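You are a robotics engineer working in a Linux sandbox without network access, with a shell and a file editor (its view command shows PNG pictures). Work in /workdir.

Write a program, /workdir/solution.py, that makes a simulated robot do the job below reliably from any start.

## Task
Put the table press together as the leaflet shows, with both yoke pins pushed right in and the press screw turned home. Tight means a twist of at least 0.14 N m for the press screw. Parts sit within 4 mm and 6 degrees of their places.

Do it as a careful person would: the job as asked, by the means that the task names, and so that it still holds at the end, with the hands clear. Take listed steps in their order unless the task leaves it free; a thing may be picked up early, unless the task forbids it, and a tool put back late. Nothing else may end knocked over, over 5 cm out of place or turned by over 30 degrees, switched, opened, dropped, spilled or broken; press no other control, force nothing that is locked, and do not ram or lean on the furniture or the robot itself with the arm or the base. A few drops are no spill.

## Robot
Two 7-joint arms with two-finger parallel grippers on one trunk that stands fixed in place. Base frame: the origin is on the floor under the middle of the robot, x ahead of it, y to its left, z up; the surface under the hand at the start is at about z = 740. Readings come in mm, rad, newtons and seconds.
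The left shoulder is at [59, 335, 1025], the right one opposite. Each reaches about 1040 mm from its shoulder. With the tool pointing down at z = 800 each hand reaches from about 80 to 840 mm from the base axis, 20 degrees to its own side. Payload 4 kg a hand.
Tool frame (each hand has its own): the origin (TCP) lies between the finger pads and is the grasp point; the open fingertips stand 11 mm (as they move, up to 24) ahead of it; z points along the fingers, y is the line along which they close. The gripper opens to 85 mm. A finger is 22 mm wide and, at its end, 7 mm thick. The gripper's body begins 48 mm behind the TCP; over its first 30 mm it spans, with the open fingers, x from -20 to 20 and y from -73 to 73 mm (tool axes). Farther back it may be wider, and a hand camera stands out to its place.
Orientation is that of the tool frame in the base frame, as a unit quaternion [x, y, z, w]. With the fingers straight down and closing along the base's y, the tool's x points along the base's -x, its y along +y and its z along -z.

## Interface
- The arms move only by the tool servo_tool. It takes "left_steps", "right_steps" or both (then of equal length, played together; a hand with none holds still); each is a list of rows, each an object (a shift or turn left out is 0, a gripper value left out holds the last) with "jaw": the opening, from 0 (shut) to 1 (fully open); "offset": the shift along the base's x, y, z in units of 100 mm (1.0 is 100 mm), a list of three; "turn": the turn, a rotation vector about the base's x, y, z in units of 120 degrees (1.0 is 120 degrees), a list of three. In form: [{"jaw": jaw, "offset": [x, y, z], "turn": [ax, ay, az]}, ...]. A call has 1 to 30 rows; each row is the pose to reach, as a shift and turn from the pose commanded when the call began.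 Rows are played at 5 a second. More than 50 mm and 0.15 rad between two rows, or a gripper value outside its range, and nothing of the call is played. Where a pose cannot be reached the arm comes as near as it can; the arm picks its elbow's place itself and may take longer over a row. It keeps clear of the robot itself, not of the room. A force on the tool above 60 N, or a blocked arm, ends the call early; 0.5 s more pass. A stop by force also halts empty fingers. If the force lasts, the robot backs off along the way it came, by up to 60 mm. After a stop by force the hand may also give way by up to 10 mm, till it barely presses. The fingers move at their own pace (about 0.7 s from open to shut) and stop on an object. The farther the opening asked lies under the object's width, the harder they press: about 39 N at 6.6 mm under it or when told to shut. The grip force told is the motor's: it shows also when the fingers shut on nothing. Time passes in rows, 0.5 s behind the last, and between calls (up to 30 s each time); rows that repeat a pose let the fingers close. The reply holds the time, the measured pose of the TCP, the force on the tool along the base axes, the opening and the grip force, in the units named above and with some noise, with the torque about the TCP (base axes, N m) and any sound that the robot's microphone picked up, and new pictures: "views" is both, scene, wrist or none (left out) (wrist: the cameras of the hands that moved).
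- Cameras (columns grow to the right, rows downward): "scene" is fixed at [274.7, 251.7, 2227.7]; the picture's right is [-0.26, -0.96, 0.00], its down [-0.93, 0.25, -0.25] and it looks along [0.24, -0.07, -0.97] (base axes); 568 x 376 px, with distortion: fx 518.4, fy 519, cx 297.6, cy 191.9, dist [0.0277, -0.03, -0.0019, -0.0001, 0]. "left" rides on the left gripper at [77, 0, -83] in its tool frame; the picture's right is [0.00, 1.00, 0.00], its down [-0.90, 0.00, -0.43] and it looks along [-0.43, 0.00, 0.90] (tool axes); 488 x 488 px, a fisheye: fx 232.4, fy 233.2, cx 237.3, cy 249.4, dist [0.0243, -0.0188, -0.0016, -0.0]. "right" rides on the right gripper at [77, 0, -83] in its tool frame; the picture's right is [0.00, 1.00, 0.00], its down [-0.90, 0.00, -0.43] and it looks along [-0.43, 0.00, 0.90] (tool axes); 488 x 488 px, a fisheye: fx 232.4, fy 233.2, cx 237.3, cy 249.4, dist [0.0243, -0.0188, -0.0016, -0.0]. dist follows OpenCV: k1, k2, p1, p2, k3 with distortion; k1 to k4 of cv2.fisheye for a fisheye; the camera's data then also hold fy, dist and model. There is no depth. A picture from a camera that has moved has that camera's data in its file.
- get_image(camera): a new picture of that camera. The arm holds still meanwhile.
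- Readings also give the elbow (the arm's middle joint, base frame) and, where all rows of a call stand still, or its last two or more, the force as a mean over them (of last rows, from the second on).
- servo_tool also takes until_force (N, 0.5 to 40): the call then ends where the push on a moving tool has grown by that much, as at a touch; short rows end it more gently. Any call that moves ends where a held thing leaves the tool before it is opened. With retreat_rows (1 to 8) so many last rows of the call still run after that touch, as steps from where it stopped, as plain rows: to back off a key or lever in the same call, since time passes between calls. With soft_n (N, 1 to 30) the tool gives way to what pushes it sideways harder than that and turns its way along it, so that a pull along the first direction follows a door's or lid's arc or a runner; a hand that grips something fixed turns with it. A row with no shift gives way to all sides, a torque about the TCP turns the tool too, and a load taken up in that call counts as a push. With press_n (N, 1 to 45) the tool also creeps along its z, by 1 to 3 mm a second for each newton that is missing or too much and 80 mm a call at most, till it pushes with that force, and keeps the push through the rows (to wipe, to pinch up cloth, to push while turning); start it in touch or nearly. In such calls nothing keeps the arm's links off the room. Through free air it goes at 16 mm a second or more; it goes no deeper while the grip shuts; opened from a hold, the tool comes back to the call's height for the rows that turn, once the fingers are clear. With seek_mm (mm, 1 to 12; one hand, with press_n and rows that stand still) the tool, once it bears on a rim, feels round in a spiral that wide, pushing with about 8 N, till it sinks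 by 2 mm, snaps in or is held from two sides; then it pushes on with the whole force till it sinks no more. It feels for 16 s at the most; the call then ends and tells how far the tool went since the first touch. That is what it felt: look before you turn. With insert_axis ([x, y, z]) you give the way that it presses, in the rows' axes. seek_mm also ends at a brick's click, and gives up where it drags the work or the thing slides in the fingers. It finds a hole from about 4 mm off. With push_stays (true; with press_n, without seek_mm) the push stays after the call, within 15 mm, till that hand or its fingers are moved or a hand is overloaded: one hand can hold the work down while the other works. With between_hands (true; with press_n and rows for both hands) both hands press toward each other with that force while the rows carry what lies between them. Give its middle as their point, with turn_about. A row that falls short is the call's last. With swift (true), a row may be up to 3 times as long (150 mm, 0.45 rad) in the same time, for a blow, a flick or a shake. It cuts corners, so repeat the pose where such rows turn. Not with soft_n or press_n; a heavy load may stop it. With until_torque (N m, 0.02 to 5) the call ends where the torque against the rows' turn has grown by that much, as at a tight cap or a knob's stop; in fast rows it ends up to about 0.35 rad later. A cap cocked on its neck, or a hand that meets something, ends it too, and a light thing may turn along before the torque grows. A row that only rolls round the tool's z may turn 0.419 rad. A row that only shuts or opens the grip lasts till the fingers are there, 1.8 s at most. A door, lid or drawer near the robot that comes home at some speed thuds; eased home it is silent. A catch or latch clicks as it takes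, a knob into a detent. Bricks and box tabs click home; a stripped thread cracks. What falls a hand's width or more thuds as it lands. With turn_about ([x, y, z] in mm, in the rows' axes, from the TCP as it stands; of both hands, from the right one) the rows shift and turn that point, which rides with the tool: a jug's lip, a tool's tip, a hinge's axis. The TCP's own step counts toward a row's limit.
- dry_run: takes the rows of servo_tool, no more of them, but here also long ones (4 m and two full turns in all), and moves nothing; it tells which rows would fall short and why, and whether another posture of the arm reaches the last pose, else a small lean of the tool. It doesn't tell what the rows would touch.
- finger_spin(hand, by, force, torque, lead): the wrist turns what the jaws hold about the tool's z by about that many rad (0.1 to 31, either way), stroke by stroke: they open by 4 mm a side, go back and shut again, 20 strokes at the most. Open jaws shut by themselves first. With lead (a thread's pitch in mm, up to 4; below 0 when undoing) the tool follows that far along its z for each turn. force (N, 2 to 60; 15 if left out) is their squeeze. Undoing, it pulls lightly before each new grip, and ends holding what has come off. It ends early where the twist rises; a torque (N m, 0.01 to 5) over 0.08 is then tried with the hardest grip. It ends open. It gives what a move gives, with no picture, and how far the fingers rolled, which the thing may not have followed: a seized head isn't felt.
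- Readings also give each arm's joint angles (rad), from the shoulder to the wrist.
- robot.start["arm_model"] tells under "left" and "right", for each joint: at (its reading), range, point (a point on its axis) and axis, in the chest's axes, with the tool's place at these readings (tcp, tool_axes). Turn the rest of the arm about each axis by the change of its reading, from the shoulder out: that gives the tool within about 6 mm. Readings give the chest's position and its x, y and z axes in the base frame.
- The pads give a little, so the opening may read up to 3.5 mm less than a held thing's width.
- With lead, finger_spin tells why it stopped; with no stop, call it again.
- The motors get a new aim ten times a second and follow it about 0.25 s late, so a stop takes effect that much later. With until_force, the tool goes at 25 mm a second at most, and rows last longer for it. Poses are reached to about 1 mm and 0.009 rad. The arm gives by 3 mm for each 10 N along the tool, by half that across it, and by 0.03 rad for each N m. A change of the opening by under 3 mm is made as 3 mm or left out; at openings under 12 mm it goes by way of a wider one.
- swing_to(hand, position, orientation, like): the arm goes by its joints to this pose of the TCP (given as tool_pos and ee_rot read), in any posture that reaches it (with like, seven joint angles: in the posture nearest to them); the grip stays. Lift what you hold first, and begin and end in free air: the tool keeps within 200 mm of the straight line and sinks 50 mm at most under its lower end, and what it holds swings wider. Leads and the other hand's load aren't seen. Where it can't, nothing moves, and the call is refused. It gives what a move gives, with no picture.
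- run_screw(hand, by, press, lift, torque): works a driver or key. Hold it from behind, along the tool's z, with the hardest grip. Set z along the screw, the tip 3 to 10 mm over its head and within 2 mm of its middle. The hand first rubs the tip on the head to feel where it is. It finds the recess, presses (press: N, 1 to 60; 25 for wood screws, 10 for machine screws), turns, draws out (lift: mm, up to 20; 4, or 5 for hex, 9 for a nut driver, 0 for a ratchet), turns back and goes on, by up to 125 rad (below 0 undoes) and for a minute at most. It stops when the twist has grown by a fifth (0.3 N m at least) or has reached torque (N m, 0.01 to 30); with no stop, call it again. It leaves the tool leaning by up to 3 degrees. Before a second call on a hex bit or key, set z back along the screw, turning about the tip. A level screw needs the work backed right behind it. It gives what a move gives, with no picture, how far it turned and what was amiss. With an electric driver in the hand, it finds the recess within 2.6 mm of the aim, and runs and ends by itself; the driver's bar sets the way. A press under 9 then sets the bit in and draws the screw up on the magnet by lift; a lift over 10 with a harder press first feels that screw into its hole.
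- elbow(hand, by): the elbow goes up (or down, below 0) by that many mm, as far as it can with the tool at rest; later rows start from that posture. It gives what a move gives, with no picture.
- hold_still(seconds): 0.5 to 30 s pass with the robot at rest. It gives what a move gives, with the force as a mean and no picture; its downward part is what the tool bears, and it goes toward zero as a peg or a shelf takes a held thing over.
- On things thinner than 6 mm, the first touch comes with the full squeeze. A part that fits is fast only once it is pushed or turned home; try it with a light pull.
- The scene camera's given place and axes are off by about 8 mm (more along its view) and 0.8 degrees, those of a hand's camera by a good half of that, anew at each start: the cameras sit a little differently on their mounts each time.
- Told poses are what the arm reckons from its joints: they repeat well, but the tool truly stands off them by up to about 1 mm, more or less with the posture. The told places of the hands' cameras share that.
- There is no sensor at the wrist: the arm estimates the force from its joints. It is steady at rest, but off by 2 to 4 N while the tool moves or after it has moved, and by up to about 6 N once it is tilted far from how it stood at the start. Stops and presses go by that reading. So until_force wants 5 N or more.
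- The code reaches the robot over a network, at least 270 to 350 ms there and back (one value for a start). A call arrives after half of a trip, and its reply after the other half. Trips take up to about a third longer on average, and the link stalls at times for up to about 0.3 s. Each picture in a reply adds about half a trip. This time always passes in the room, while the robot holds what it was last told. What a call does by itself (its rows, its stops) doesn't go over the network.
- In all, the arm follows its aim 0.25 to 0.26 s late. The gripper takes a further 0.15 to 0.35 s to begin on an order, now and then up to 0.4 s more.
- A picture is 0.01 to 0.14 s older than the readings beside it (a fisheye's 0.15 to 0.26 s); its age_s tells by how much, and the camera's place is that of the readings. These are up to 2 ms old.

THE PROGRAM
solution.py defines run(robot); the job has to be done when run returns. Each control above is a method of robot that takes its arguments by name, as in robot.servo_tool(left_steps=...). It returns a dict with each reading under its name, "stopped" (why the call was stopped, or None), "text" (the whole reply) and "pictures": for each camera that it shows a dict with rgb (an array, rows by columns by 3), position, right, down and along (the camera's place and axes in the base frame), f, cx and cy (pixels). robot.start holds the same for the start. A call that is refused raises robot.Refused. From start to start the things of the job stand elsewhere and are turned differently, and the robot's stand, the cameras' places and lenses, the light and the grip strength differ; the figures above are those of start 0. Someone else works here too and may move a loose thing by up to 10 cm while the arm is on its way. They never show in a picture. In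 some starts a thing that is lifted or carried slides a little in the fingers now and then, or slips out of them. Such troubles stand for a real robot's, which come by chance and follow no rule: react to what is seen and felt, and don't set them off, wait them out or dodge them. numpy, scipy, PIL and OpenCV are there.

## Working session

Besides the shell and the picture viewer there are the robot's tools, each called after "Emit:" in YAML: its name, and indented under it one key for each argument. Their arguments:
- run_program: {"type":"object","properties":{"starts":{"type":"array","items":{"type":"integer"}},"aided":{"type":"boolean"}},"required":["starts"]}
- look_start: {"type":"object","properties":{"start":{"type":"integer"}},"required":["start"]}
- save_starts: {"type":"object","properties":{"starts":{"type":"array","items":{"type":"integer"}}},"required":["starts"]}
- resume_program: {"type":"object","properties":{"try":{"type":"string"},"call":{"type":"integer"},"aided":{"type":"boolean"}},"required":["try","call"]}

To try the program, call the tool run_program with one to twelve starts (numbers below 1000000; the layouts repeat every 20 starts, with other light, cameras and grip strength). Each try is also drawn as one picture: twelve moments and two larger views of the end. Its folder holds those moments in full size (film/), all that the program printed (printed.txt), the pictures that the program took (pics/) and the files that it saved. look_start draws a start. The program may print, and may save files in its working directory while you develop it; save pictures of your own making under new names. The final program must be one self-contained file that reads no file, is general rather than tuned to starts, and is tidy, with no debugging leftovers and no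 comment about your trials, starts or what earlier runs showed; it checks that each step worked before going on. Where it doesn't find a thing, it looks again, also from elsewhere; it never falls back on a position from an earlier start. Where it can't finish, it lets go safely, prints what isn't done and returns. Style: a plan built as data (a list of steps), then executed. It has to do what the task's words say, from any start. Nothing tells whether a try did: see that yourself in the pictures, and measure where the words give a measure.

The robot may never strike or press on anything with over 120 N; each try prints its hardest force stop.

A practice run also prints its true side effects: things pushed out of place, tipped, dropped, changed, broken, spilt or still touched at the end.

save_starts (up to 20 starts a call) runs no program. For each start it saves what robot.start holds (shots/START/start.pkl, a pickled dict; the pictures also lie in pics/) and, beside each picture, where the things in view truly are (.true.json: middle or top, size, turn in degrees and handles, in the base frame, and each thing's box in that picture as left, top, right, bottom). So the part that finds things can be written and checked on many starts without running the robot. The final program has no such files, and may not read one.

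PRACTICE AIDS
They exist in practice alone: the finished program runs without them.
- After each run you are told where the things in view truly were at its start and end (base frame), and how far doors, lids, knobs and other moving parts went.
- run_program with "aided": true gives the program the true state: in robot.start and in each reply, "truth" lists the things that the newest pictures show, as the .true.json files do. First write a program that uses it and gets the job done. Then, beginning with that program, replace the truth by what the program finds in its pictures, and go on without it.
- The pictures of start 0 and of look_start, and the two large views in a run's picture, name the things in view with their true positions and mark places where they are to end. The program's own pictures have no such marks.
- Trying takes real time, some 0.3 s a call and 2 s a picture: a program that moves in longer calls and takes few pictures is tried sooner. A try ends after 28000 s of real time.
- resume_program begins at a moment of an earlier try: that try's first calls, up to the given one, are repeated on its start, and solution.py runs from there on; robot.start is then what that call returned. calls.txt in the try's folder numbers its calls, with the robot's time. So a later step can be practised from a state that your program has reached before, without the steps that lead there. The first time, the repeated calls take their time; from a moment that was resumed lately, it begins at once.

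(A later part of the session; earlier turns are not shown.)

Emit:
run_program:
  starts: [136,137,138,139,140,141,142,143,144,145,146,147]

```text
start 136: the program ran to its end; ended at 2541 s after 877 calls; force stops 0; side effects: press pin on the floor; picture: runs/032_start136/film.png
truly, at the start (base frame, mm): oak stave middle [372.0, 328.0, 796.0], turned -95.0 degrees; oak stave middle [414.0, 325.0, 796.0], turned -95.0 degrees; oak stave middle [455.0, 321.0, 796.0], turned -95.0 degrees; oak stave middle [497.0, 318.0, 796.0], turned -95.0 degrees; oak stave middle [539.0, 314.0, 796.0], turned -95.0 degrees; oak stave middle [581.0, 311.0, 796.0], turned -95.0 degrees; oak stave middle [451.0, -95.0, 796.0], turned -70.0 degrees; oak stave middle [490.0, -80.0, 796.0], turned -70.0 degrees; oak stave middle [530.0, -66.0, 796.0], turned -70.0 degrees; oak stave middle [569.0, -51.0, 796.0], turned -70.0 degrees; oak stave middle [608.0, -37.0, 796.0], turned -70.0 degrees; oak stave middle [648.0, -22.0, 796.0], turned -70.0 degrees; yoke pin middle [444.0, -177.0, 758.0], turned -107.0 degrees; yoke pin middle [431.0, -219.0, 758.0], turned -107.0 degrees; top hoop middle [453.0, 580.0, 749.0], turned 9.0 degrees; pressing plate middle [626.0, 450.0, 787.0], turned -104.0 degrees
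truly, at the end (base frame, mm): oak stave middle [522.0, 64.0, 835.0], turned 30.0 degrees; oak stave middle [522.0, 176.0, 835.0], turned -30.0 degrees; oak stave middle [490.0, 56.0, 835.0], turned 0.0 degrees; oak stave middle [545.0, 152.0, 835.0], turned -60.0 degrees; oak stave middle [545.0, 88.0, 835.0], turned 60.0 degrees; oak stave middle [490.0, 184.0, 835.0], turned 0.0 degrees; oak stave middle [458.0, 65.0, 835.0], turned -31.0 degrees; oak stave middle [426.0, 120.0, 835.0], turned -90.0 degrees; oak stave middle [435.0, 88.0, 835.0], turned -60.0 degrees; oak stave middle [435.0, 152.0, 835.0], turned 60.0 degrees; oak stave middle [554.0, 120.0, 835.0], turned 91.0 degrees; yoke pin middle [472.0, 5.0, 786.0], turned -92.0 degrees; top hoop middle [492.0, 120.0, 879.0], turned 9.0 degrees; pressing plate middle [491.0, 119.0, 854.0], turned 165.0 degrees; press yoke middle [490.0, 120.0, 858.0], turned 90.0 degrees; press screw middle [490.0, 120.0, 942.0], turned -72.0 degrees
stand stave 10 in a slot: the stave slipped out of the right hand
put the hoop over the staves: the hoop is not where it was
push pin 2 right in: the pin slipped out of the left hand
push pin 2 right in: the pin is not felt where it was seen
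push pin 2 right in: the fingers missed the pin: they stood 0.0 mm apart
push pin 2 right in: the pin is not felt where it was seen
push pin 2 right in: the left arm cannot follow to [497. -52. 819.]
push pin 2 right in: the fingers missed the pin: they stood 85.6 mm apart
push pin 2 right in: the fingers missed the pin: they stood 0.0 mm apart
GAVE UP push pin 2 right in
put the press screw into the nut: the press screw slipped out of the right hand
the press is assembled

start 137: the program ran to its end; ended at 3795 s after 1249 calls; force stops 0; side effects: press pin on the floor; screw block was pushed out of place; picture: runs/032_start137/film.png
truly, at the start (base frame, mm): oak stave middle [342.0, 271.0, 796.0], turned -95.0 degrees; oak stave middle [383.0, 267.0, 796.0], turned -95.0 degrees; oak stave middle [425.0, 264.0, 796.0], turned -95.0 degrees; oak stave middle [467.0, 261.0, 796.0], turned -95.0 degrees; oak stave middle [509.0, 257.0, 796.0], turned -95.0 degrees; oak stave middle [551.0, 254.0, 796.0], turned -95.0 degrees; oak stave middle [323.0, -141.0, 796.0], turned -90.0 degrees; oak stave middle [365.0, -141.0, 796.0], turned -90.0 degrees; oak stave middle [407.0, -141.0, 796.0], turned -90.0 degrees; oak stave middle [449.0, -140.0, 796.0], turned -90.0 degrees; oak stave middle [491.0, -140.0, 796.0], turned -90.0 degrees; oak stave middle [533.0, -140.0, 796.0], turned -90.0 degrees; yoke pin middle [421.0, -224.0, 758.0], turned -100.0 degrees; yoke pin middle [414.0, -268.0, 758.0], turned -100.0 degrees; top hoop middle [399.0, 478.0, 749.0], turned -179.0 degrees; pressing plate middle [578.0, 477.0, 787.0], turned -2.0 degrees
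truly, at the end (base frame, mm): oak stave middle [376.0, 70.0, 835.0], turned -90.0 degrees; oak stave middle [472.0, 15.0, 835.0], turned -150.0 degrees; oak stave middle [385.0, 38.0, 835.0], turned -60.0 degrees; oak stave middle [440.0, 134.0, 835.0], turned 0.0 degrees; oak stave middle [504.0, 70.0, 835.0], turned -90.0 degrees; oak stave middle [440.0, 6.0, 835.0], turned 0.0 degrees; oak stave middle [495.0, 38.0, 835.0], turned -120.0 degrees; oak stave middle [408.0, 126.0, 835.0], turned 29.0 degrees; oak stave middle [472.0, 126.0, 835.0], turned -29.0 degrees; oak stave middle [384.0, 102.0, 835.0], turned -120.0 degrees; oak stave middle [408.0, 15.0, 835.0], turned -30.0 degrees; oak stave middle [496.0, 102.0, 835.0], turned -60.0 degrees; yoke pin middle [423.0, -46.0, 786.0], turned -88.0 degrees; top hoop middle [440.0, 70.0, 879.0], turned -134.0 degrees; pressing plate middle [440.0, 72.0, 854.0], turned -92.0 degrees; press yoke middle [440.0, 70.0, 858.0], turned 90.0 degrees
stand stave 11 in a slot: the stave slipped out of the right hand
the hoop slipped out of the left hand: feeling whether it fell into its place
put the hoop over the staves: the hoop is felt -3.9 mm off its place
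push pin 1 right in: the pin slipped out of the right hand
push pin 1 right in: the left arm cannot reach [ 350.  -52. 1123.]
push pin 2 right in: the fingers missed the pin: they stood 86.4 mm apart
push pin 2 right in: the fingers missed the pin: they stood 0.0 mm apart
push pin 2 right in: the fingers missed the pin: they stood 0.0 mm apart
push pin 2 right in: the fingers missed the pin: they stood 0.0 mm apart
push pin 2 right in: the pin is not felt where it was seen
push pin 2 right in: the pin is not where it was
push pin 2 right in: the pin slipped out of the right hand
GAVE UP push pin 2 right in
put the press screw into the nut: the press screw slipped out of the right hand
put the press screw into the nut: the fingers missed the press screw: they stood 43.5 mm apart
put the press screw into the nut: the press screw is not where it was
put the press screw into the nut: the press screw is not where it was
put the press screw into the nut: the fingers missed the press screw: they stood 44.0 mm apart
put the press screw into the nut: the fingers missed the press screw: they stood 44.0 mm apart
the press is assembled

start 138: the program ran to its end; ended at 1364 s after 562 calls; force stops 0; side effects: none; picture: runs/032_start138/film.png
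truly, at the start (base frame, mm): oak stave middle [345.0, 395.0, 796.0], turned -99.0 degrees; oak stave middle [386.0, 389.0, 796.0], turned -99.0 degrees; oak stave middle [428.0, 382.0, 796.0], turned -99.0 degrees; oak stave middle [469.0, 375.0, 796.0], turned -99.0 degrees; oak stave middle [511.0, 369.0, 796.0], turned -99.0 degrees; oak stave middle [552.0, 362.0, 796.0], turned -99.0 degrees; oak stave middle [329.0, -66.0, 796.0], turned -91.0 degrees; oak stave middle [371.0, -67.0, 796.0], turned -91.0 degrees; oak stave middle [413.0, -68.0, 796.0], turned -91.0 degrees; oak stave middle [455.0, -69.0, 796.0], turned -91.0 degrees; oak stave middle [497.0, -70.0, 796.0], turned -91.0 degrees; oak stave middle [539.0, -71.0, 796.0], turned -91.0 degrees; yoke pin middle [415.0, -203.0, 758.0], turned -113.0 degrees; yoke pin middle [398.0, -244.0, 758.0], turned -113.0 degrees; top hoop middle [463.0, 568.0, 749.0], turned -25.0 degrees; pressing plate middle [577.0, 159.0, 787.0], turned 79.0 degrees
truly, at the end (base frame, mm): oak stave middle [472.0, 175.0, 835.0], turned -30.0 degrees; oak stave middle [384.0, 88.0, 835.0], turned -60.0 degrees; oak stave middle [440.0, 184.0, 835.0], turned 0.0 degrees; oak stave middle [504.0, 120.0, 835.0], turned -90.0 degrees; oak stave middle [440.0, 56.0, 835.0], turned -1.0 degrees; oak stave middle [376.0, 120.0, 835.0], turned -90.0 degrees; oak stave middle [408.0, 176.0, 835.0], turned -150.0 degrees; oak stave middle [495.0, 152.0, 835.0], turned -60.0 degrees; oak stave middle [495.0, 88.0, 835.0], turned -120.0 degrees; oak stave middle [384.0, 152.0, 835.0], turned -120.0 degrees; yoke pin middle [423.0, 236.0, 786.0], turned -90.0 degrees; yoke pin middle [423.0, 4.0, 786.0], turned -88.0 degrees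; top hoop middle [440.0, 120.0, 879.0], turned -26.0 degrees; pressing plate middle [437.0, 121.0, 854.0], turned 4.0 degrees; press yoke middle [440.0, 120.0, 858.0], turned 90.0 degrees; press screw middle [440.0, 120.0, 942.0], turned -138.0 degrees
the stave slipped out of the left hand: feeling whether it fell into its place
the hoop slipped out of the left hand: feeling whether it fell into its place
the pressing plate slipped out of the left hand: feeling whether it fell into its place
push pin 1 right in: the pin slipped out of the right hand
the press is assembled

start 139: the program ran to its end; ended at 2938 s after 1011 calls; force stops 0; side effects: none; picture: runs/032_start139/film.png
truly, at the start (base frame, mm): oak stave middle [426.0, 375.0, 796.0], turned -100.0 degrees; oak stave middle [468.0, 368.0, 796.0], turned -100.0 degrees; oak stave middle [509.0, 361.0, 796.0], turned -100.0 degrees; oak stave middle [550.0, 354.0, 796.0], turned -100.0 degrees; oak stave middle [592.0, 347.0, 796.0], turned -100.0 degrees; oak stave middle [633.0, 340.0, 796.0], turned -100.0 degrees; oak stave middle [369.0, -14.0, 796.0], turned -94.0 degrees; oak stave middle [411.0, -16.0, 796.0], turned -94.0 degrees; oak stave middle [453.0, -19.0, 796.0], turned -94.0 degrees; oak stave middle [494.0, -22.0, 796.0], turned -94.0 degrees; oak stave middle [536.0, -25.0, 796.0], turned -94.0 degrees; oak stave middle [578.0, -28.0, 796.0], turned -94.0 degrees; yoke pin middle [442.0, -121.0, 758.0], turned -99.0 degrees; yoke pin middle [435.0, -164.0, 758.0], turned -99.0 degrees; top hoop middle [409.0, 520.0, 749.0], turned 179.0 degrees; pressing plate middle [565.0, 485.0, 787.0], turned -173.0 degrees
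truly, at the end (base frame, mm): oak stave middle [554.0, 170.0, 835.0], turned 90.0 degrees; oak stave middle [545.0, 202.0, 835.0], turned -59.0 degrees; oak stave middle [545.0, 138.0, 835.0], turned 60.0 degrees; oak stave middle [458.0, 225.0, 835.0], turned 30.0 degrees; oak stave middle [490.0, 234.0, 835.0], turned 0.0 degrees; oak stave middle [435.0, 202.0, 835.0], turned -120.0 degrees; oak stave middle [522.0, 225.0, 835.0], turned -30.0 degrees; oak stave middle [522.0, 114.0, 835.0], turned -150.0 degrees; oak stave middle [435.0, 138.0, 835.0], turned 120.0 degrees; yoke pin middle [473.0, 53.0, 786.0], turned 114.0 degrees; yoke pin middle [420.0, -101.0, 748.0], turned 79.0 degrees; top hoop middle [491.0, 170.0, 879.0], turned -90.0 degrees; pressing plate middle [490.0, 169.0, 854.0], turned -88.0 degrees; press yoke middle [490.0, 170.0, 858.0], turned 90.0 degrees; press screw middle [490.0, 170.0, 942.0], turned -160.0 degrees; slotted block middle [530.0, 358.0, 752.0], turned -100.0 degrees
the stave slipped out of the left hand: feeling whether it fell into its place
stand stave 6 in a slot: the stave is felt -4.2 mm off its place
put the hoop over the staves: the hoop slipped out of the left hand
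put the pressing plate inside: the pressing plate slipped out of the left hand
push pin 1 right in: the pin slipped out of the right hand
push pin 1 right in: the fingers missed the pin: they stood 0.0 mm apart
push pin 1 right in: the fingers missed the pin: they stood 0.0 mm apart
push pin 1 right in: the fingers missed the pin: they stood 0.0 mm apart
push pin 1 right in: the fingers missed the pin: they stood 0.0 mm apart
push pin 1 right in: the pin slipped out of the left hand
push pin 2 right in: the pin is not where it was
push pin 2 right in: the fingers missed the pin: they stood 0.0 mm apart
push pin 2 right in: the fingers missed the pin: they stood 0.0 mm apart
push pin 2 right in: the fingers missed the pin: they stood 0.0 mm apart
push pin 2 right in: the left arm cannot reach [ 439.   36. 1144.]
push pin 2 right in: the left arm cannot reach [ 439.   36. 1144.]
push pin 2 right in: the fingers missed the pin: they stood 0.0 mm apart
GAVE UP push pin 2 right in
put the press screw into the nut: the fingers missed the press screw: they stood 44.8 mm apart
put the press screw into the nut: the fingers missed the press screw: they stood 36.5 mm apart
the press is assembled

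start 140: the program ran to its end; ended at 2032 s after 759 calls; force stops 1, the hardest at 60 N; side effects: none; picture: runs/032_start140/film.png
truly, at the start (base frame, mm): oak stave middle [552.0, 328.0, 796.0], turned -82.0 degrees; oak stave middle [593.0, 334.0, 796.0], turned -82.0 degrees; oak stave middle [635.0, 340.0, 796.0], turned -82.0 degrees; oak stave middle [677.0, 345.0, 796.0], turned -82.0 degrees; oak stave middle [718.0, 351.0, 796.0], turned -82.0 degrees; oak stave middle [760.0, 357.0, 796.0], turned -82.0 degrees; oak stave middle [462.0, -99.0, 796.0], turned -94.0 degrees; oak stave middle [504.0, -102.0, 796.0], turned -94.0 degrees; oak stave middle [546.0, -105.0, 796.0], turned -94.0 degrees; oak stave middle [587.0, -107.0, 796.0], turned -94.0 degrees; oak stave middle [629.0, -110.0, 796.0], turned -94.0 degrees; oak stave middle [671.0, -113.0, 796.0], turned -94.0 degrees; yoke pin middle [556.0, -182.0, 758.0], turned -95.0 degrees; yoke pin middle [551.0, -226.0, 758.0], turned -95.0 degrees; top hoop middle [532.0, 543.0, 749.0], turned 179.0 degrees; pressing plate middle [740.0, 600.0, 787.0], turned 110.0 degrees
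truly, at the end (base frame, mm): oak stave middle [526.0, 120.0, 835.0], turned 89.0 degrees; oak stave middle [622.0, 175.0, 835.0], turned -30.0 degrees; oak stave middle [654.0, 120.0, 835.0], turned 90.0 degrees; oak stave middle [645.0, 88.0, 835.0], turned 60.0 degrees; oak stave middle [590.0, 56.0, 835.0], turned -180.0 degrees; oak stave middle [645.0, 152.0, 835.0], turned 120.0 degrees; oak stave middle [535.0, 152.0, 835.0], turned -120.0 degrees; oak stave middle [622.0, 65.0, 835.0], turned 30.0 degrees; oak stave middle [590.0, 183.0, 835.0], turned 0.0 degrees; oak stave middle [558.0, 65.0, 835.0], turned -30.0 degrees; oak stave middle [534.0, 88.0, 835.0], turned 120.0 degrees; yoke pin middle [573.0, 5.0, 786.0], turned 86.0 degrees; yoke pin middle [573.0, 236.0, 786.0], turned -90.0 degrees; top hoop middle [591.0, 119.0, 879.0], turned 165.0 degrees; pressing plate middle [591.0, 119.0, 854.0], turned -104.0 degrees; press yoke middle [590.0, 120.0, 858.0], turned 90.0 degrees
stand stave 7 in a slot: the stave slipped out of the left hand
put the hoop over the staves: the hoop slipped out of the left hand
push pin 1 right in: the pin slipped out of the left hand
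push pin 1 right in: the pin slipped out of the right hand
the press is assembled

start 141: the program ran to its end; ended at 5183 s after 1520 calls; force stops 0; side effects: none; picture: runs/032_start141/film.png
truly, at the start (base frame, mm): oak stave middle [463.0, 404.0, 796.0], turned -111.0 degrees; oak stave middle [503.0, 389.0, 796.0], turned -111.0 degrees; oak stave middle [542.0, 374.0, 796.0], turned -111.0 degrees; oak stave middle [581.0, 359.0, 796.0], turned -111.0 degrees; oak stave middle [620.0, 344.0, 796.0], turned -111.0 degrees; oak stave middle [659.0, 329.0, 796.0], turned -111.0 degrees; oak stave middle [464.0, -60.0, 796.0], turned -67.0 degrees; oak stave middle [502.0, -43.0, 796.0], turned -67.0 degrees; oak stave middle [541.0, -27.0, 796.0], turned -67.0 degrees; oak stave middle [580.0, -10.0, 796.0], turned -67.0 degrees; oak stave middle [618.0, 7.0, 796.0], turned -67.0 degrees; oak stave middle [657.0, 23.0, 796.0], turned -67.0 degrees; yoke pin middle [423.0, -137.0, 758.0], turned -89.0 degrees; yoke pin middle [424.0, -181.0, 758.0], turned -89.0 degrees; top hoop middle [443.0, 612.0, 749.0], turned 31.0 degrees; pressing plate middle [643.0, 534.0, 787.0], turned -113.0 degrees
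truly, at the end (base frame, mm): oak stave middle [522.0, 225.0, 835.0], turned -30.0 degrees; oak stave middle [458.0, 226.0, 835.0], turned 30.0 degrees; oak stave middle [546.0, 202.0, 835.0], turned -60.0 degrees; oak stave middle [490.0, 105.0, 835.0], turned 0.0 degrees; oak stave middle [426.0, 170.0, 835.0], turned 90.0 degrees; oak stave middle [554.0, 170.0, 835.0], turned -90.0 degrees; oak stave middle [435.0, 202.0, 835.0], turned -120.0 degrees; oak stave middle [434.0, 138.0, 835.0], turned -60.0 degrees; yoke pin middle [473.0, 54.0, 786.0], turned -90.0 degrees; yoke pin middle [473.0, 285.0, 786.0], turned -89.0 degrees; top hoop middle [490.0, 170.0, 879.0], turned -12.0 degrees; pressing plate middle [488.0, 166.0, 854.0], turned -133.0 degrees; press yoke middle [490.0, 170.0, 858.0], turned 90.0 degrees; press screw middle [490.0, 170.0, 942.0], turned -94.0 degrees; slotted block middle [561.0, 367.0, 752.0], turned -111.0 degrees
stand stave 6 in a slot: the stave slipped out of the left hand
put the hoop over the staves: the hoop slipped out of the left hand
put the pressing plate inside: the pressing plate slipped out of the left hand
put the pressing plate inside: the pressing plate is not felt where it was seen
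put the pressing plate inside: the pressing plate is not felt where it was seen
put the pressing plate inside: the pressing plate does not come to lie so that it can be put in
put the pressing plate inside: the pressing plate is not felt where it was seen
put the pressing plate inside: the pressing plate is not felt where it was seen
put the pressing plate inside: the pressing plate is not felt where it was seen
GAVE UP put the pressing plate inside
push pin 2 right in: the pin slipped out of the left hand
the press is assembled

start 142: the program ran to its end; ended at 2355 s after 840 calls; force stops 0; side effects: none; picture: runs/032_start142/film.png
truly, at the start (base frame, mm): oak stave middle [405.0, 286.0, 796.0], turned -104.0 degrees; oak stave middle [446.0, 276.0, 796.0], turned -104.0 degrees; oak stave middle [487.0, 266.0, 796.0], turned -104.0 degrees; oak stave middle [528.0, 256.0, 796.0], turned -104.0 degrees; oak stave middle [568.0, 246.0, 796.0], turned -104.0 degrees; oak stave middle [609.0, 237.0, 796.0], turned -104.0 degrees; oak stave middle [371.0, -157.0, 796.0], turned -82.0 degrees; oak stave middle [413.0, -152.0, 796.0], turned -82.0 degrees; oak stave middle [454.0, -146.0, 796.0], turned -82.0 degrees; oak stave middle [496.0, -140.0, 796.0], turned -82.0 degrees; oak stave middle [538.0, -134.0, 796.0], turned -82.0 degrees; oak stave middle [579.0, -129.0, 796.0], turned -82.0 degrees; yoke pin middle [401.0, -228.0, 758.0], turned -90.0 degrees; yoke pin middle [401.0, -272.0, 758.0], turned -90.0 degrees; top hoop middle [385.0, 472.0, 749.0], turned -102.0 degrees; pressing plate middle [612.0, 472.0, 787.0], turned 132.0 degrees
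truly, at the end (base frame, mm): oak stave middle [376.0, 70.0, 835.0], turned -90.0 degrees; oak stave middle [384.0, 38.0, 835.0], turned -60.0 degrees; oak stave middle [495.0, 38.0, 835.0], turned 60.0 degrees; oak stave middle [408.0, 15.0, 835.0], turned -30.0 degrees; oak stave middle [472.0, 15.0, 835.0], turned -150.0 degrees; oak stave middle [440.0, 6.0, 835.0], turned 0.0 degrees; oak stave middle [495.0, 102.0, 835.0], turned 120.0 degrees; oak stave middle [408.0, 126.0, 835.0], turned 30.0 degrees; oak stave middle [472.0, 126.0, 835.0], turned 150.0 degrees; oak stave middle [385.0, 102.0, 835.0], turned -120.0 degrees; oak stave middle [440.0, 134.0, 835.0], turned 180.0 degrees; yoke pin middle [423.0, 186.0, 786.0], turned -90.0 degrees; yoke pin middle [458.0, -102.0, 748.0], turned 89.0 degrees; top hoop middle [440.0, 70.0, 879.0], turned -133.0 degrees; pressing plate middle [439.0, 69.0, 854.0], turned 41.0 degrees; press yoke middle [440.0, 70.0, 858.0], turned 90.0 degrees
stand stave 9 in a slot: the stave slipped out of the right hand
push pin 2 right in: the pin slipped out of the left hand
push pin 2 right in: the fingers missed the pin: they stood 85.2 mm apart
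push pin 2 right in: the pin is not where it was
push pin 2 right in: the pin is not felt where it was seen
push pin 2 right in: the fingers missed the pin: they stood 83.6 mm apart
push pin 2 right in: the fingers missed the pin: they stood 0.0 mm apart
push pin 2 right in: the pin is not where it was
GAVE UP push pin 2 right in
put the press screw into the nut: the press screw slipped out of the right hand
the press is assembled

start 143: the program ran to its end; ended at 2809 s after 996 calls; force stops 0; side effects: press pin on the floor; picture: runs/032_start143/film.png
truly, at the start (base frame, mm): oak stave middle [540.0, 389.0, 796.0], turned -99.0 degrees; oak stave middle [582.0, 383.0, 796.0], turned -99.0 degrees; oak stave middle [623.0, 376.0, 796.0], turned -99.0 degrees; oak stave middle [665.0, 369.0, 796.0], turned -99.0 degrees; oak stave middle [706.0, 363.0, 796.0], turned -99.0 degrees; oak stave middle [747.0, 356.0, 796.0], turned -99.0 degrees; oak stave middle [479.0, 1.0, 796.0], turned -101.0 degrees; oak stave middle [520.0, -8.0, 796.0], turned -101.0 degrees; oak stave middle [561.0, -16.0, 796.0], turned -101.0 degrees; oak stave middle [603.0, -24.0, 796.0], turned -101.0 degrees; oak stave middle [644.0, -32.0, 796.0], turned -101.0 degrees; oak stave middle [685.0, -40.0, 796.0], turned -101.0 degrees; yoke pin middle [540.0, -126.0, 758.0], turned -87.0 degrees; yoke pin middle [542.0, -170.0, 758.0], turned -87.0 degrees; top hoop middle [562.0, 552.0, 749.0], turned -60.0 degrees; pressing plate middle [762.0, 649.0, 787.0], turned 22.0 degrees
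truly, at the end (base frame, mm): oak stave middle [645.0, 138.0, 835.0], turned 60.0 degrees; oak stave middle [535.0, 202.0, 835.0], turned -120.0 degrees; oak stave middle [654.0, 170.0, 835.0], turned 90.0 degrees; oak stave middle [622.0, 115.0, 835.0], turned -150.0 degrees; oak stave middle [590.0, 107.0, 835.0], turned 0.0 degrees; oak stave middle [558.0, 225.0, 835.0], turned -149.0 degrees; oak stave middle [526.0, 170.0, 835.0], turned -90.0 degrees; oak stave middle [590.0, 234.0, 835.0], turned 0.0 degrees; oak stave middle [646.0, 202.0, 835.0], turned -60.0 degrees; oak stave middle [558.0, 115.0, 835.0], turned 150.0 degrees; yoke pin middle [572.0, 55.0, 786.0], turned -89.0 degrees; top hoop middle [590.0, 170.0, 879.0], turned -2.0 degrees; pressing plate middle [592.0, 171.0, 854.0], turned -37.0 degrees; press yoke middle [590.0, 170.0, 858.0], turned 90.0 degrees; press screw middle [590.0, 170.0, 942.0], turned 169.0 degrees
stand stave 11 in a slot: the stave slipped out of the left hand
put the pressing plate inside: the pressing plate slipped out of the left hand
push pin 2 right in: the pin slipped out of the left hand
push pin 2 right in: the pin is not felt where it was seen
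push pin 2 right in: the pin is not where it was
push pin 2 right in: the pin is not felt where it was seen
push pin 2 right in: the fingers missed the pin: they stood 0.0 mm apart
push pin 2 right in: no hand can get at the pin
push pin 2 right in: the fingers missed the pin: they stood 60.0 mm apart
GAVE UP push pin 2 right in
put the press screw into the nut: the press screw does not go into its place
the press is assembled

start 144: the program ran to its end; ended at 2346 s after 840 calls; force stops 0; side effects: press pin on the floor; picture: runs/032_start144/film.png
truly, at the start (base frame, mm): oak stave middle [437.0, 416.0, 796.0], turned -94.0 degrees; oak stave middle [479.0, 413.0, 796.0], turned -94.0 degrees; oak stave middle [521.0, 410.0, 796.0], turned -94.0 degrees; oak stave middle [562.0, 407.0, 796.0], turned -94.0 degrees; oak stave middle [604.0, 404.0, 796.0], turned -94.0 degrees; oak stave middle [646.0, 401.0, 796.0], turned -94.0 degrees; oak stave middle [380.0, -11.0, 796.0], turned -80.0 degrees; oak stave middle [422.0, -4.0, 796.0], turned -80.0 degrees; oak stave middle [463.0, 4.0, 796.0], turned -80.0 degrees; oak stave middle [504.0, 11.0, 796.0], turned -80.0 degrees; oak stave middle [546.0, 19.0, 796.0], turned -80.0 degrees; oak stave middle [587.0, 26.0, 796.0], turned -80.0 degrees; yoke pin middle [459.0, -87.0, 758.0], turned -82.0 degrees; yoke pin middle [465.0, -131.0, 758.0], turned -82.0 degrees; top hoop middle [408.0, 618.0, 749.0], turned -153.0 degrees; pressing plate middle [608.0, 540.0, 787.0], turned -109.0 degrees
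truly, at the end (base frame, mm): oak stave middle [546.0, 252.0, 835.0], turned -60.0 degrees; oak stave middle [522.0, 165.0, 835.0], turned 29.0 degrees; oak stave middle [434.0, 252.0, 835.0], turned -120.0 degrees; oak stave middle [553.0, 220.0, 835.0], turned 90.0 degrees; oak stave middle [490.0, 156.0, 835.0], turned 0.0 degrees; oak stave middle [458.0, 276.0, 835.0], turned 31.0 degrees; oak stave middle [545.0, 188.0, 835.0], turned 60.0 degrees; oak stave middle [522.0, 276.0, 835.0], turned -30.0 degrees; oak stave middle [490.0, 284.0, 835.0], turned 0.0 degrees; yoke pin middle [127.0, -976.0, 8.0], turned -79.0 degrees; yoke pin middle [473.0, 104.0, 786.0], turned -90.0 degrees; top hoop middle [490.0, 220.0, 879.0], turned 178.0 degrees; pressing plate middle [492.0, 221.0, 854.0], turned -62.0 degrees; press yoke middle [490.0, 220.0, 858.0], turned 90.0 degrees; press screw middle [490.0, 220.0, 942.0], turned -75.0 degrees; slotted block middle [519.0, 403.0, 752.0], turned -96.0 degrees
stand stave 12 in a slot: the stave slipped out of the left hand
put the pressing plate inside: the pressing plate slipped out of the left hand
push pin 2 right in: the pin slipped out of the left hand
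push pin 2 right in: the fingers missed the pin: they stood 0.0 mm apart
push pin 2 right in: the fingers missed the pin: they stood 0.0 mm apart
push pin 2 right in: the fingers missed the pin: they stood 24.8 mm apart
push pin 2 right in: the fingers missed the pin: they stood 85.6 mm apart
push pin 2 right in: the fingers missed the pin: they stood 84.0 mm apart
push pin 2 right in: the fingers missed the pin: they stood 26.9 mm apart
GAVE UP push pin 2 right in
put the press screw into the nut: the press screw slipped out of the right hand
the press is assembled

start 145: the program ran to its end; ended at 4306 s after 1458 calls; force stops 0; side effects: none; picture: runs/032_start145/film.png
truly, at the start (base frame, mm): oak stave middle [369.0, 266.0, 796.0], turned -88.0 degrees; oak stave middle [411.0, 267.0, 796.0], turned -88.0 degrees; oak stave middle [453.0, 269.0, 796.0], turned -88.0 degrees; oak stave middle [495.0, 271.0, 796.0], turned -88.0 degrees; oak stave middle [537.0, 273.0, 796.0], turned -88.0 degrees; oak stave middle [579.0, 274.0, 796.0], turned -88.0 degrees; oak stave middle [417.0, -141.0, 796.0], turned -95.0 degrees; oak stave middle [459.0, -145.0, 796.0], turned -95.0 degrees; oak stave middle [501.0, -148.0, 796.0], turned -95.0 degrees; oak stave middle [543.0, -152.0, 796.0], turned -95.0 degrees; oak stave middle [585.0, -155.0, 796.0], turned -95.0 degrees; oak stave middle [626.0, -159.0, 796.0], turned -95.0 degrees; yoke pin middle [400.0, -238.0, 758.0], turned -99.0 degrees; yoke pin middle [393.0, -281.0, 758.0], turned -99.0 degrees; top hoop middle [552.0, 440.0, 749.0], turned 160.0 degrees; pressing plate middle [626.0, 77.0, 787.0], turned 104.0 degrees
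truly, at the end (base frame, mm): oak stave middle [554.0, 70.0, 835.0], turned -90.0 degrees; oak stave middle [545.0, 38.0, 835.0], turned 60.0 degrees; oak stave middle [522.0, 126.0, 835.0], turned -30.0 degrees; oak stave middle [522.0, 15.0, 835.0], turned -150.0 degrees; oak stave middle [458.0, 15.0, 835.0], turned -30.0 degrees; oak stave middle [490.0, 6.0, 835.0], turned 0.0 degrees; oak stave middle [458.0, 126.0, 835.0], turned -150.0 degrees; oak stave middle [363.0, 4.0, 753.0], turned -143.0 degrees; oak stave middle [426.0, 70.0, 835.0], turned -90.0 degrees; oak stave middle [435.0, 102.0, 835.0], turned -120.0 degrees; oak stave middle [545.0, 102.0, 835.0], turned 120.0 degrees; oak stave middle [490.0, 134.0, 835.0], turned -180.0 degrees; yoke pin middle [473.0, 186.0, 786.0], turned -90.0 degrees; yoke pin middle [473.0, -45.0, 786.0], turned -85.0 degrees; top hoop middle [491.0, 70.0, 879.0], turned -154.0 degrees; pressing plate middle [493.0, 70.0, 854.0], turned -48.0 degrees
stand stave 11 in a slot: the stave slipped out of the right hand
stand stave 12 in a slot: no stave is to be seen
stand stave 12 in a slot: no stave is to be seen
stand stave 12 in a slot: no stave is to be seen
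stand stave 12 in a slot: no stave is to be seen
stand stave 12 in a slot: no stave is to be seen
stand stave 12 in a slot: no stave is to be seen
stand stave 12 in a slot: the stave is not where it was
GAVE UP stand stave 12 in a slot
put the hoop over the staves: the hoop slipped out of the left hand
put the hoop over the staves: no hoop is to be seen
put the hoop over the staves: no hoop is to be seen
put the pressing plate inside: the pressing plate is not where it was
the pin slipped out of the left hand: feeling whether it fell into its place
push pin 2 right in: the pin is felt -4.7 mm off its place
the press is assembled

start 146: the program ran to its end; ended at 3717 s after 1282 calls; force stops 0; side effects: press stave on the floor; picture: runs/032_start146/film.png
truly, at the start (base frame, mm): oak stave middle [414.0, 464.0, 796.0], turned -100.0 degrees; oak stave middle [455.0, 457.0, 796.0], turned -100.0 degrees; oak stave middle [496.0, 449.0, 796.0], turned -100.0 degrees; oak stave middle [538.0, 442.0, 796.0], turned -100.0 degrees; oak stave middle [579.0, 435.0, 796.0], turned -100.0 degrees; oak stave middle [620.0, 427.0, 796.0], turned -100.0 degrees; oak stave middle [423.0, 2.0, 796.0], turned -87.0 degrees; oak stave middle [465.0, 5.0, 796.0], turned -87.0 degrees; oak stave middle [507.0, 7.0, 796.0], turned -87.0 degrees; oak stave middle [549.0, 9.0, 796.0], turned -87.0 degrees; oak stave middle [591.0, 11.0, 796.0], turned -87.0 degrees; oak stave middle [633.0, 13.0, 796.0], turned -87.0 degrees; yoke pin middle [467.0, -92.0, 758.0], turned -110.0 degrees; yoke pin middle [451.0, -133.0, 758.0], turned -110.0 degrees; top hoop middle [440.0, 671.0, 749.0], turned 130.0 degrees; pressing plate middle [663.0, 258.0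, 787.0], turned 76.0 degrees
truly, at the end (base frame, mm): oak stave middle [426.0, 220.0, 835.0], turned -90.0 degrees; oak stave middle [434.0, 252.0, 835.0], turned -120.0 degrees; oak stave middle [545.0, 188.0, 835.0], turned 60.0 degrees; oak stave middle [458.0, 276.0, 835.0], turned -150.0 degrees; oak stave middle [522.0, 275.0, 835.0], turned 150.0 degrees; oak stave middle [490.0, 156.0, 835.0], turned -179.0 degrees; oak stave middle [522.0, 165.0, 835.0], turned 30.0 degrees; oak stave middle [554.0, 220.0, 835.0], turned 90.0 degrees; oak stave middle [546.0, 252.0, 835.0], turned -60.0 degrees; oak stave middle [490.0, 284.0, 835.0], turned 0.0 degrees; yoke pin middle [473.0, 336.0, 786.0], turned -90.0 degrees; top hoop middle [490.0, 221.0, 879.0], turned -172.0 degrees; pressing plate middle [489.0, 221.0, 854.0], turned 74.0 degrees; press yoke middle [490.0, 220.0, 858.0], turned 90.0 degrees; press screw middle [490.0, 220.0, 942.0], turned -151.0 degrees; slotted block middle [517.0, 446.0, 752.0], turned -100.0 degrees
stand stave 10 in a slot: the stave slipped out of the left hand
stand stave 10 in a slot: the stave is not where it was
stand stave 12 in a slot: no stave is to be seen
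stand stave 12 in a slot: no stave is to be seen
stand stave 12 in a slot: no stave is to be seen
stand stave 12 in a slot: no stave is to be seen
stand stave 12 in a slot: no stave is to be seen
stand stave 12 in a slot: no stave is to be seen
stand stave 12 in a slot: no stave is to be seen
GAVE UP stand stave 12 in a slot
the hoop slipped out of the left hand: feeling whether it fell into its place
put the pressing plate inside: the pressing plate is not where it was
the pin slipped out of the right hand: feeling whether it fell into its place
push pin 1 right in: the pin is felt -5.2 mm off its place
put the press screw into the nut: the press screw slipped out of the right hand
the press is assembled

start 147: the program ran to its end; ended at 1968 s after 753 calls; force stops 0; side effects: none; picture: runs/032_start147/film.png
truly, at the start (base frame, mm): oak stave middle [505.0, 386.0, 796.0], turned -94.0 degrees; oak stave middle [547.0, 384.0, 796.0], turned -94.0 degrees; oak stave middle [589.0, 381.0, 796.0], turned -94.0 degrees; oak stave middle [631.0, 378.0, 796.0], turned -94.0 degrees; oak stave middle [673.0, 375.0, 796.0], turned -94.0 degrees; oak stave middle [715.0, 373.0, 796.0], turned -94.0 degrees; oak stave middle [470.0, -51.0, 796.0], turned -91.0 degrees; oak stave middle [512.0, -52.0, 796.0], turned -91.0 degrees; oak stave middle [553.0, -53.0, 796.0], turned -91.0 degrees; oak stave middle [595.0, -54.0, 796.0], turned -91.0 degrees; oak stave middle [637.0, -55.0, 796.0], turned -91.0 degrees; oak stave middle [679.0, -56.0, 796.0], turned -91.0 degrees; yoke pin middle [535.0, -147.0, 758.0], turned -117.0 degrees; yoke pin middle [515.0, -187.0, 758.0], turned -117.0 degrees; top hoop middle [572.0, 554.0, 749.0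], turned 122.0 degrees; pressing plate middle [762.0, 564.0, 787.0], turned -104.0 degrees
truly, at the end (base frame, mm): oak stave middle [558.0, 226.0, 835.0], turned 30.0 degrees; oak stave middle [646.0, 202.0, 835.0], turned -60.0 degrees; oak stave middle [590.0, 234.0, 835.0], turned 0.0 degrees; oak stave middle [654.0, 170.0, 835.0], turned 90.0 degrees; oak stave middle [590.0, 106.0, 835.0], turned 0.0 degrees; oak stave middle [622.0, 226.0, 835.0], turned -30.0 degrees; oak stave middle [622.0, 115.0, 835.0], turned 30.0 degrees; oak stave middle [535.0, 202.0, 835.0], turned -120.0 degrees; oak stave middle [645.0, 138.0, 835.0], turned 60.0 degrees; yoke pin middle [573.0, 54.0, 786.0], turned -89.0 degrees; yoke pin middle [573.0, 286.0, 786.0], turned -89.0 degrees; top hoop middle [590.0, 170.0, 879.0], turned 91.0 degrees; pressing plate middle [590.0, 168.0, 854.0], turned 4.0 degrees; press yoke middle [590.0, 170.0, 858.0], turned 90.0 degrees; press screw middle [590.0, 170.0, 942.0], turned -147.0 degrees; slotted block middle [610.0, 381.0, 752.0], turned -94.0 degrees
stand stave 7 in a slot: the stave slipped out of the left hand
put the hoop over the staves: the hoop slipped out of the left hand
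put the pressing plate inside: the pressing plate slipped out of the left hand
push pin 2 right in: the pin slipped out of the left hand
the press is assembled
```

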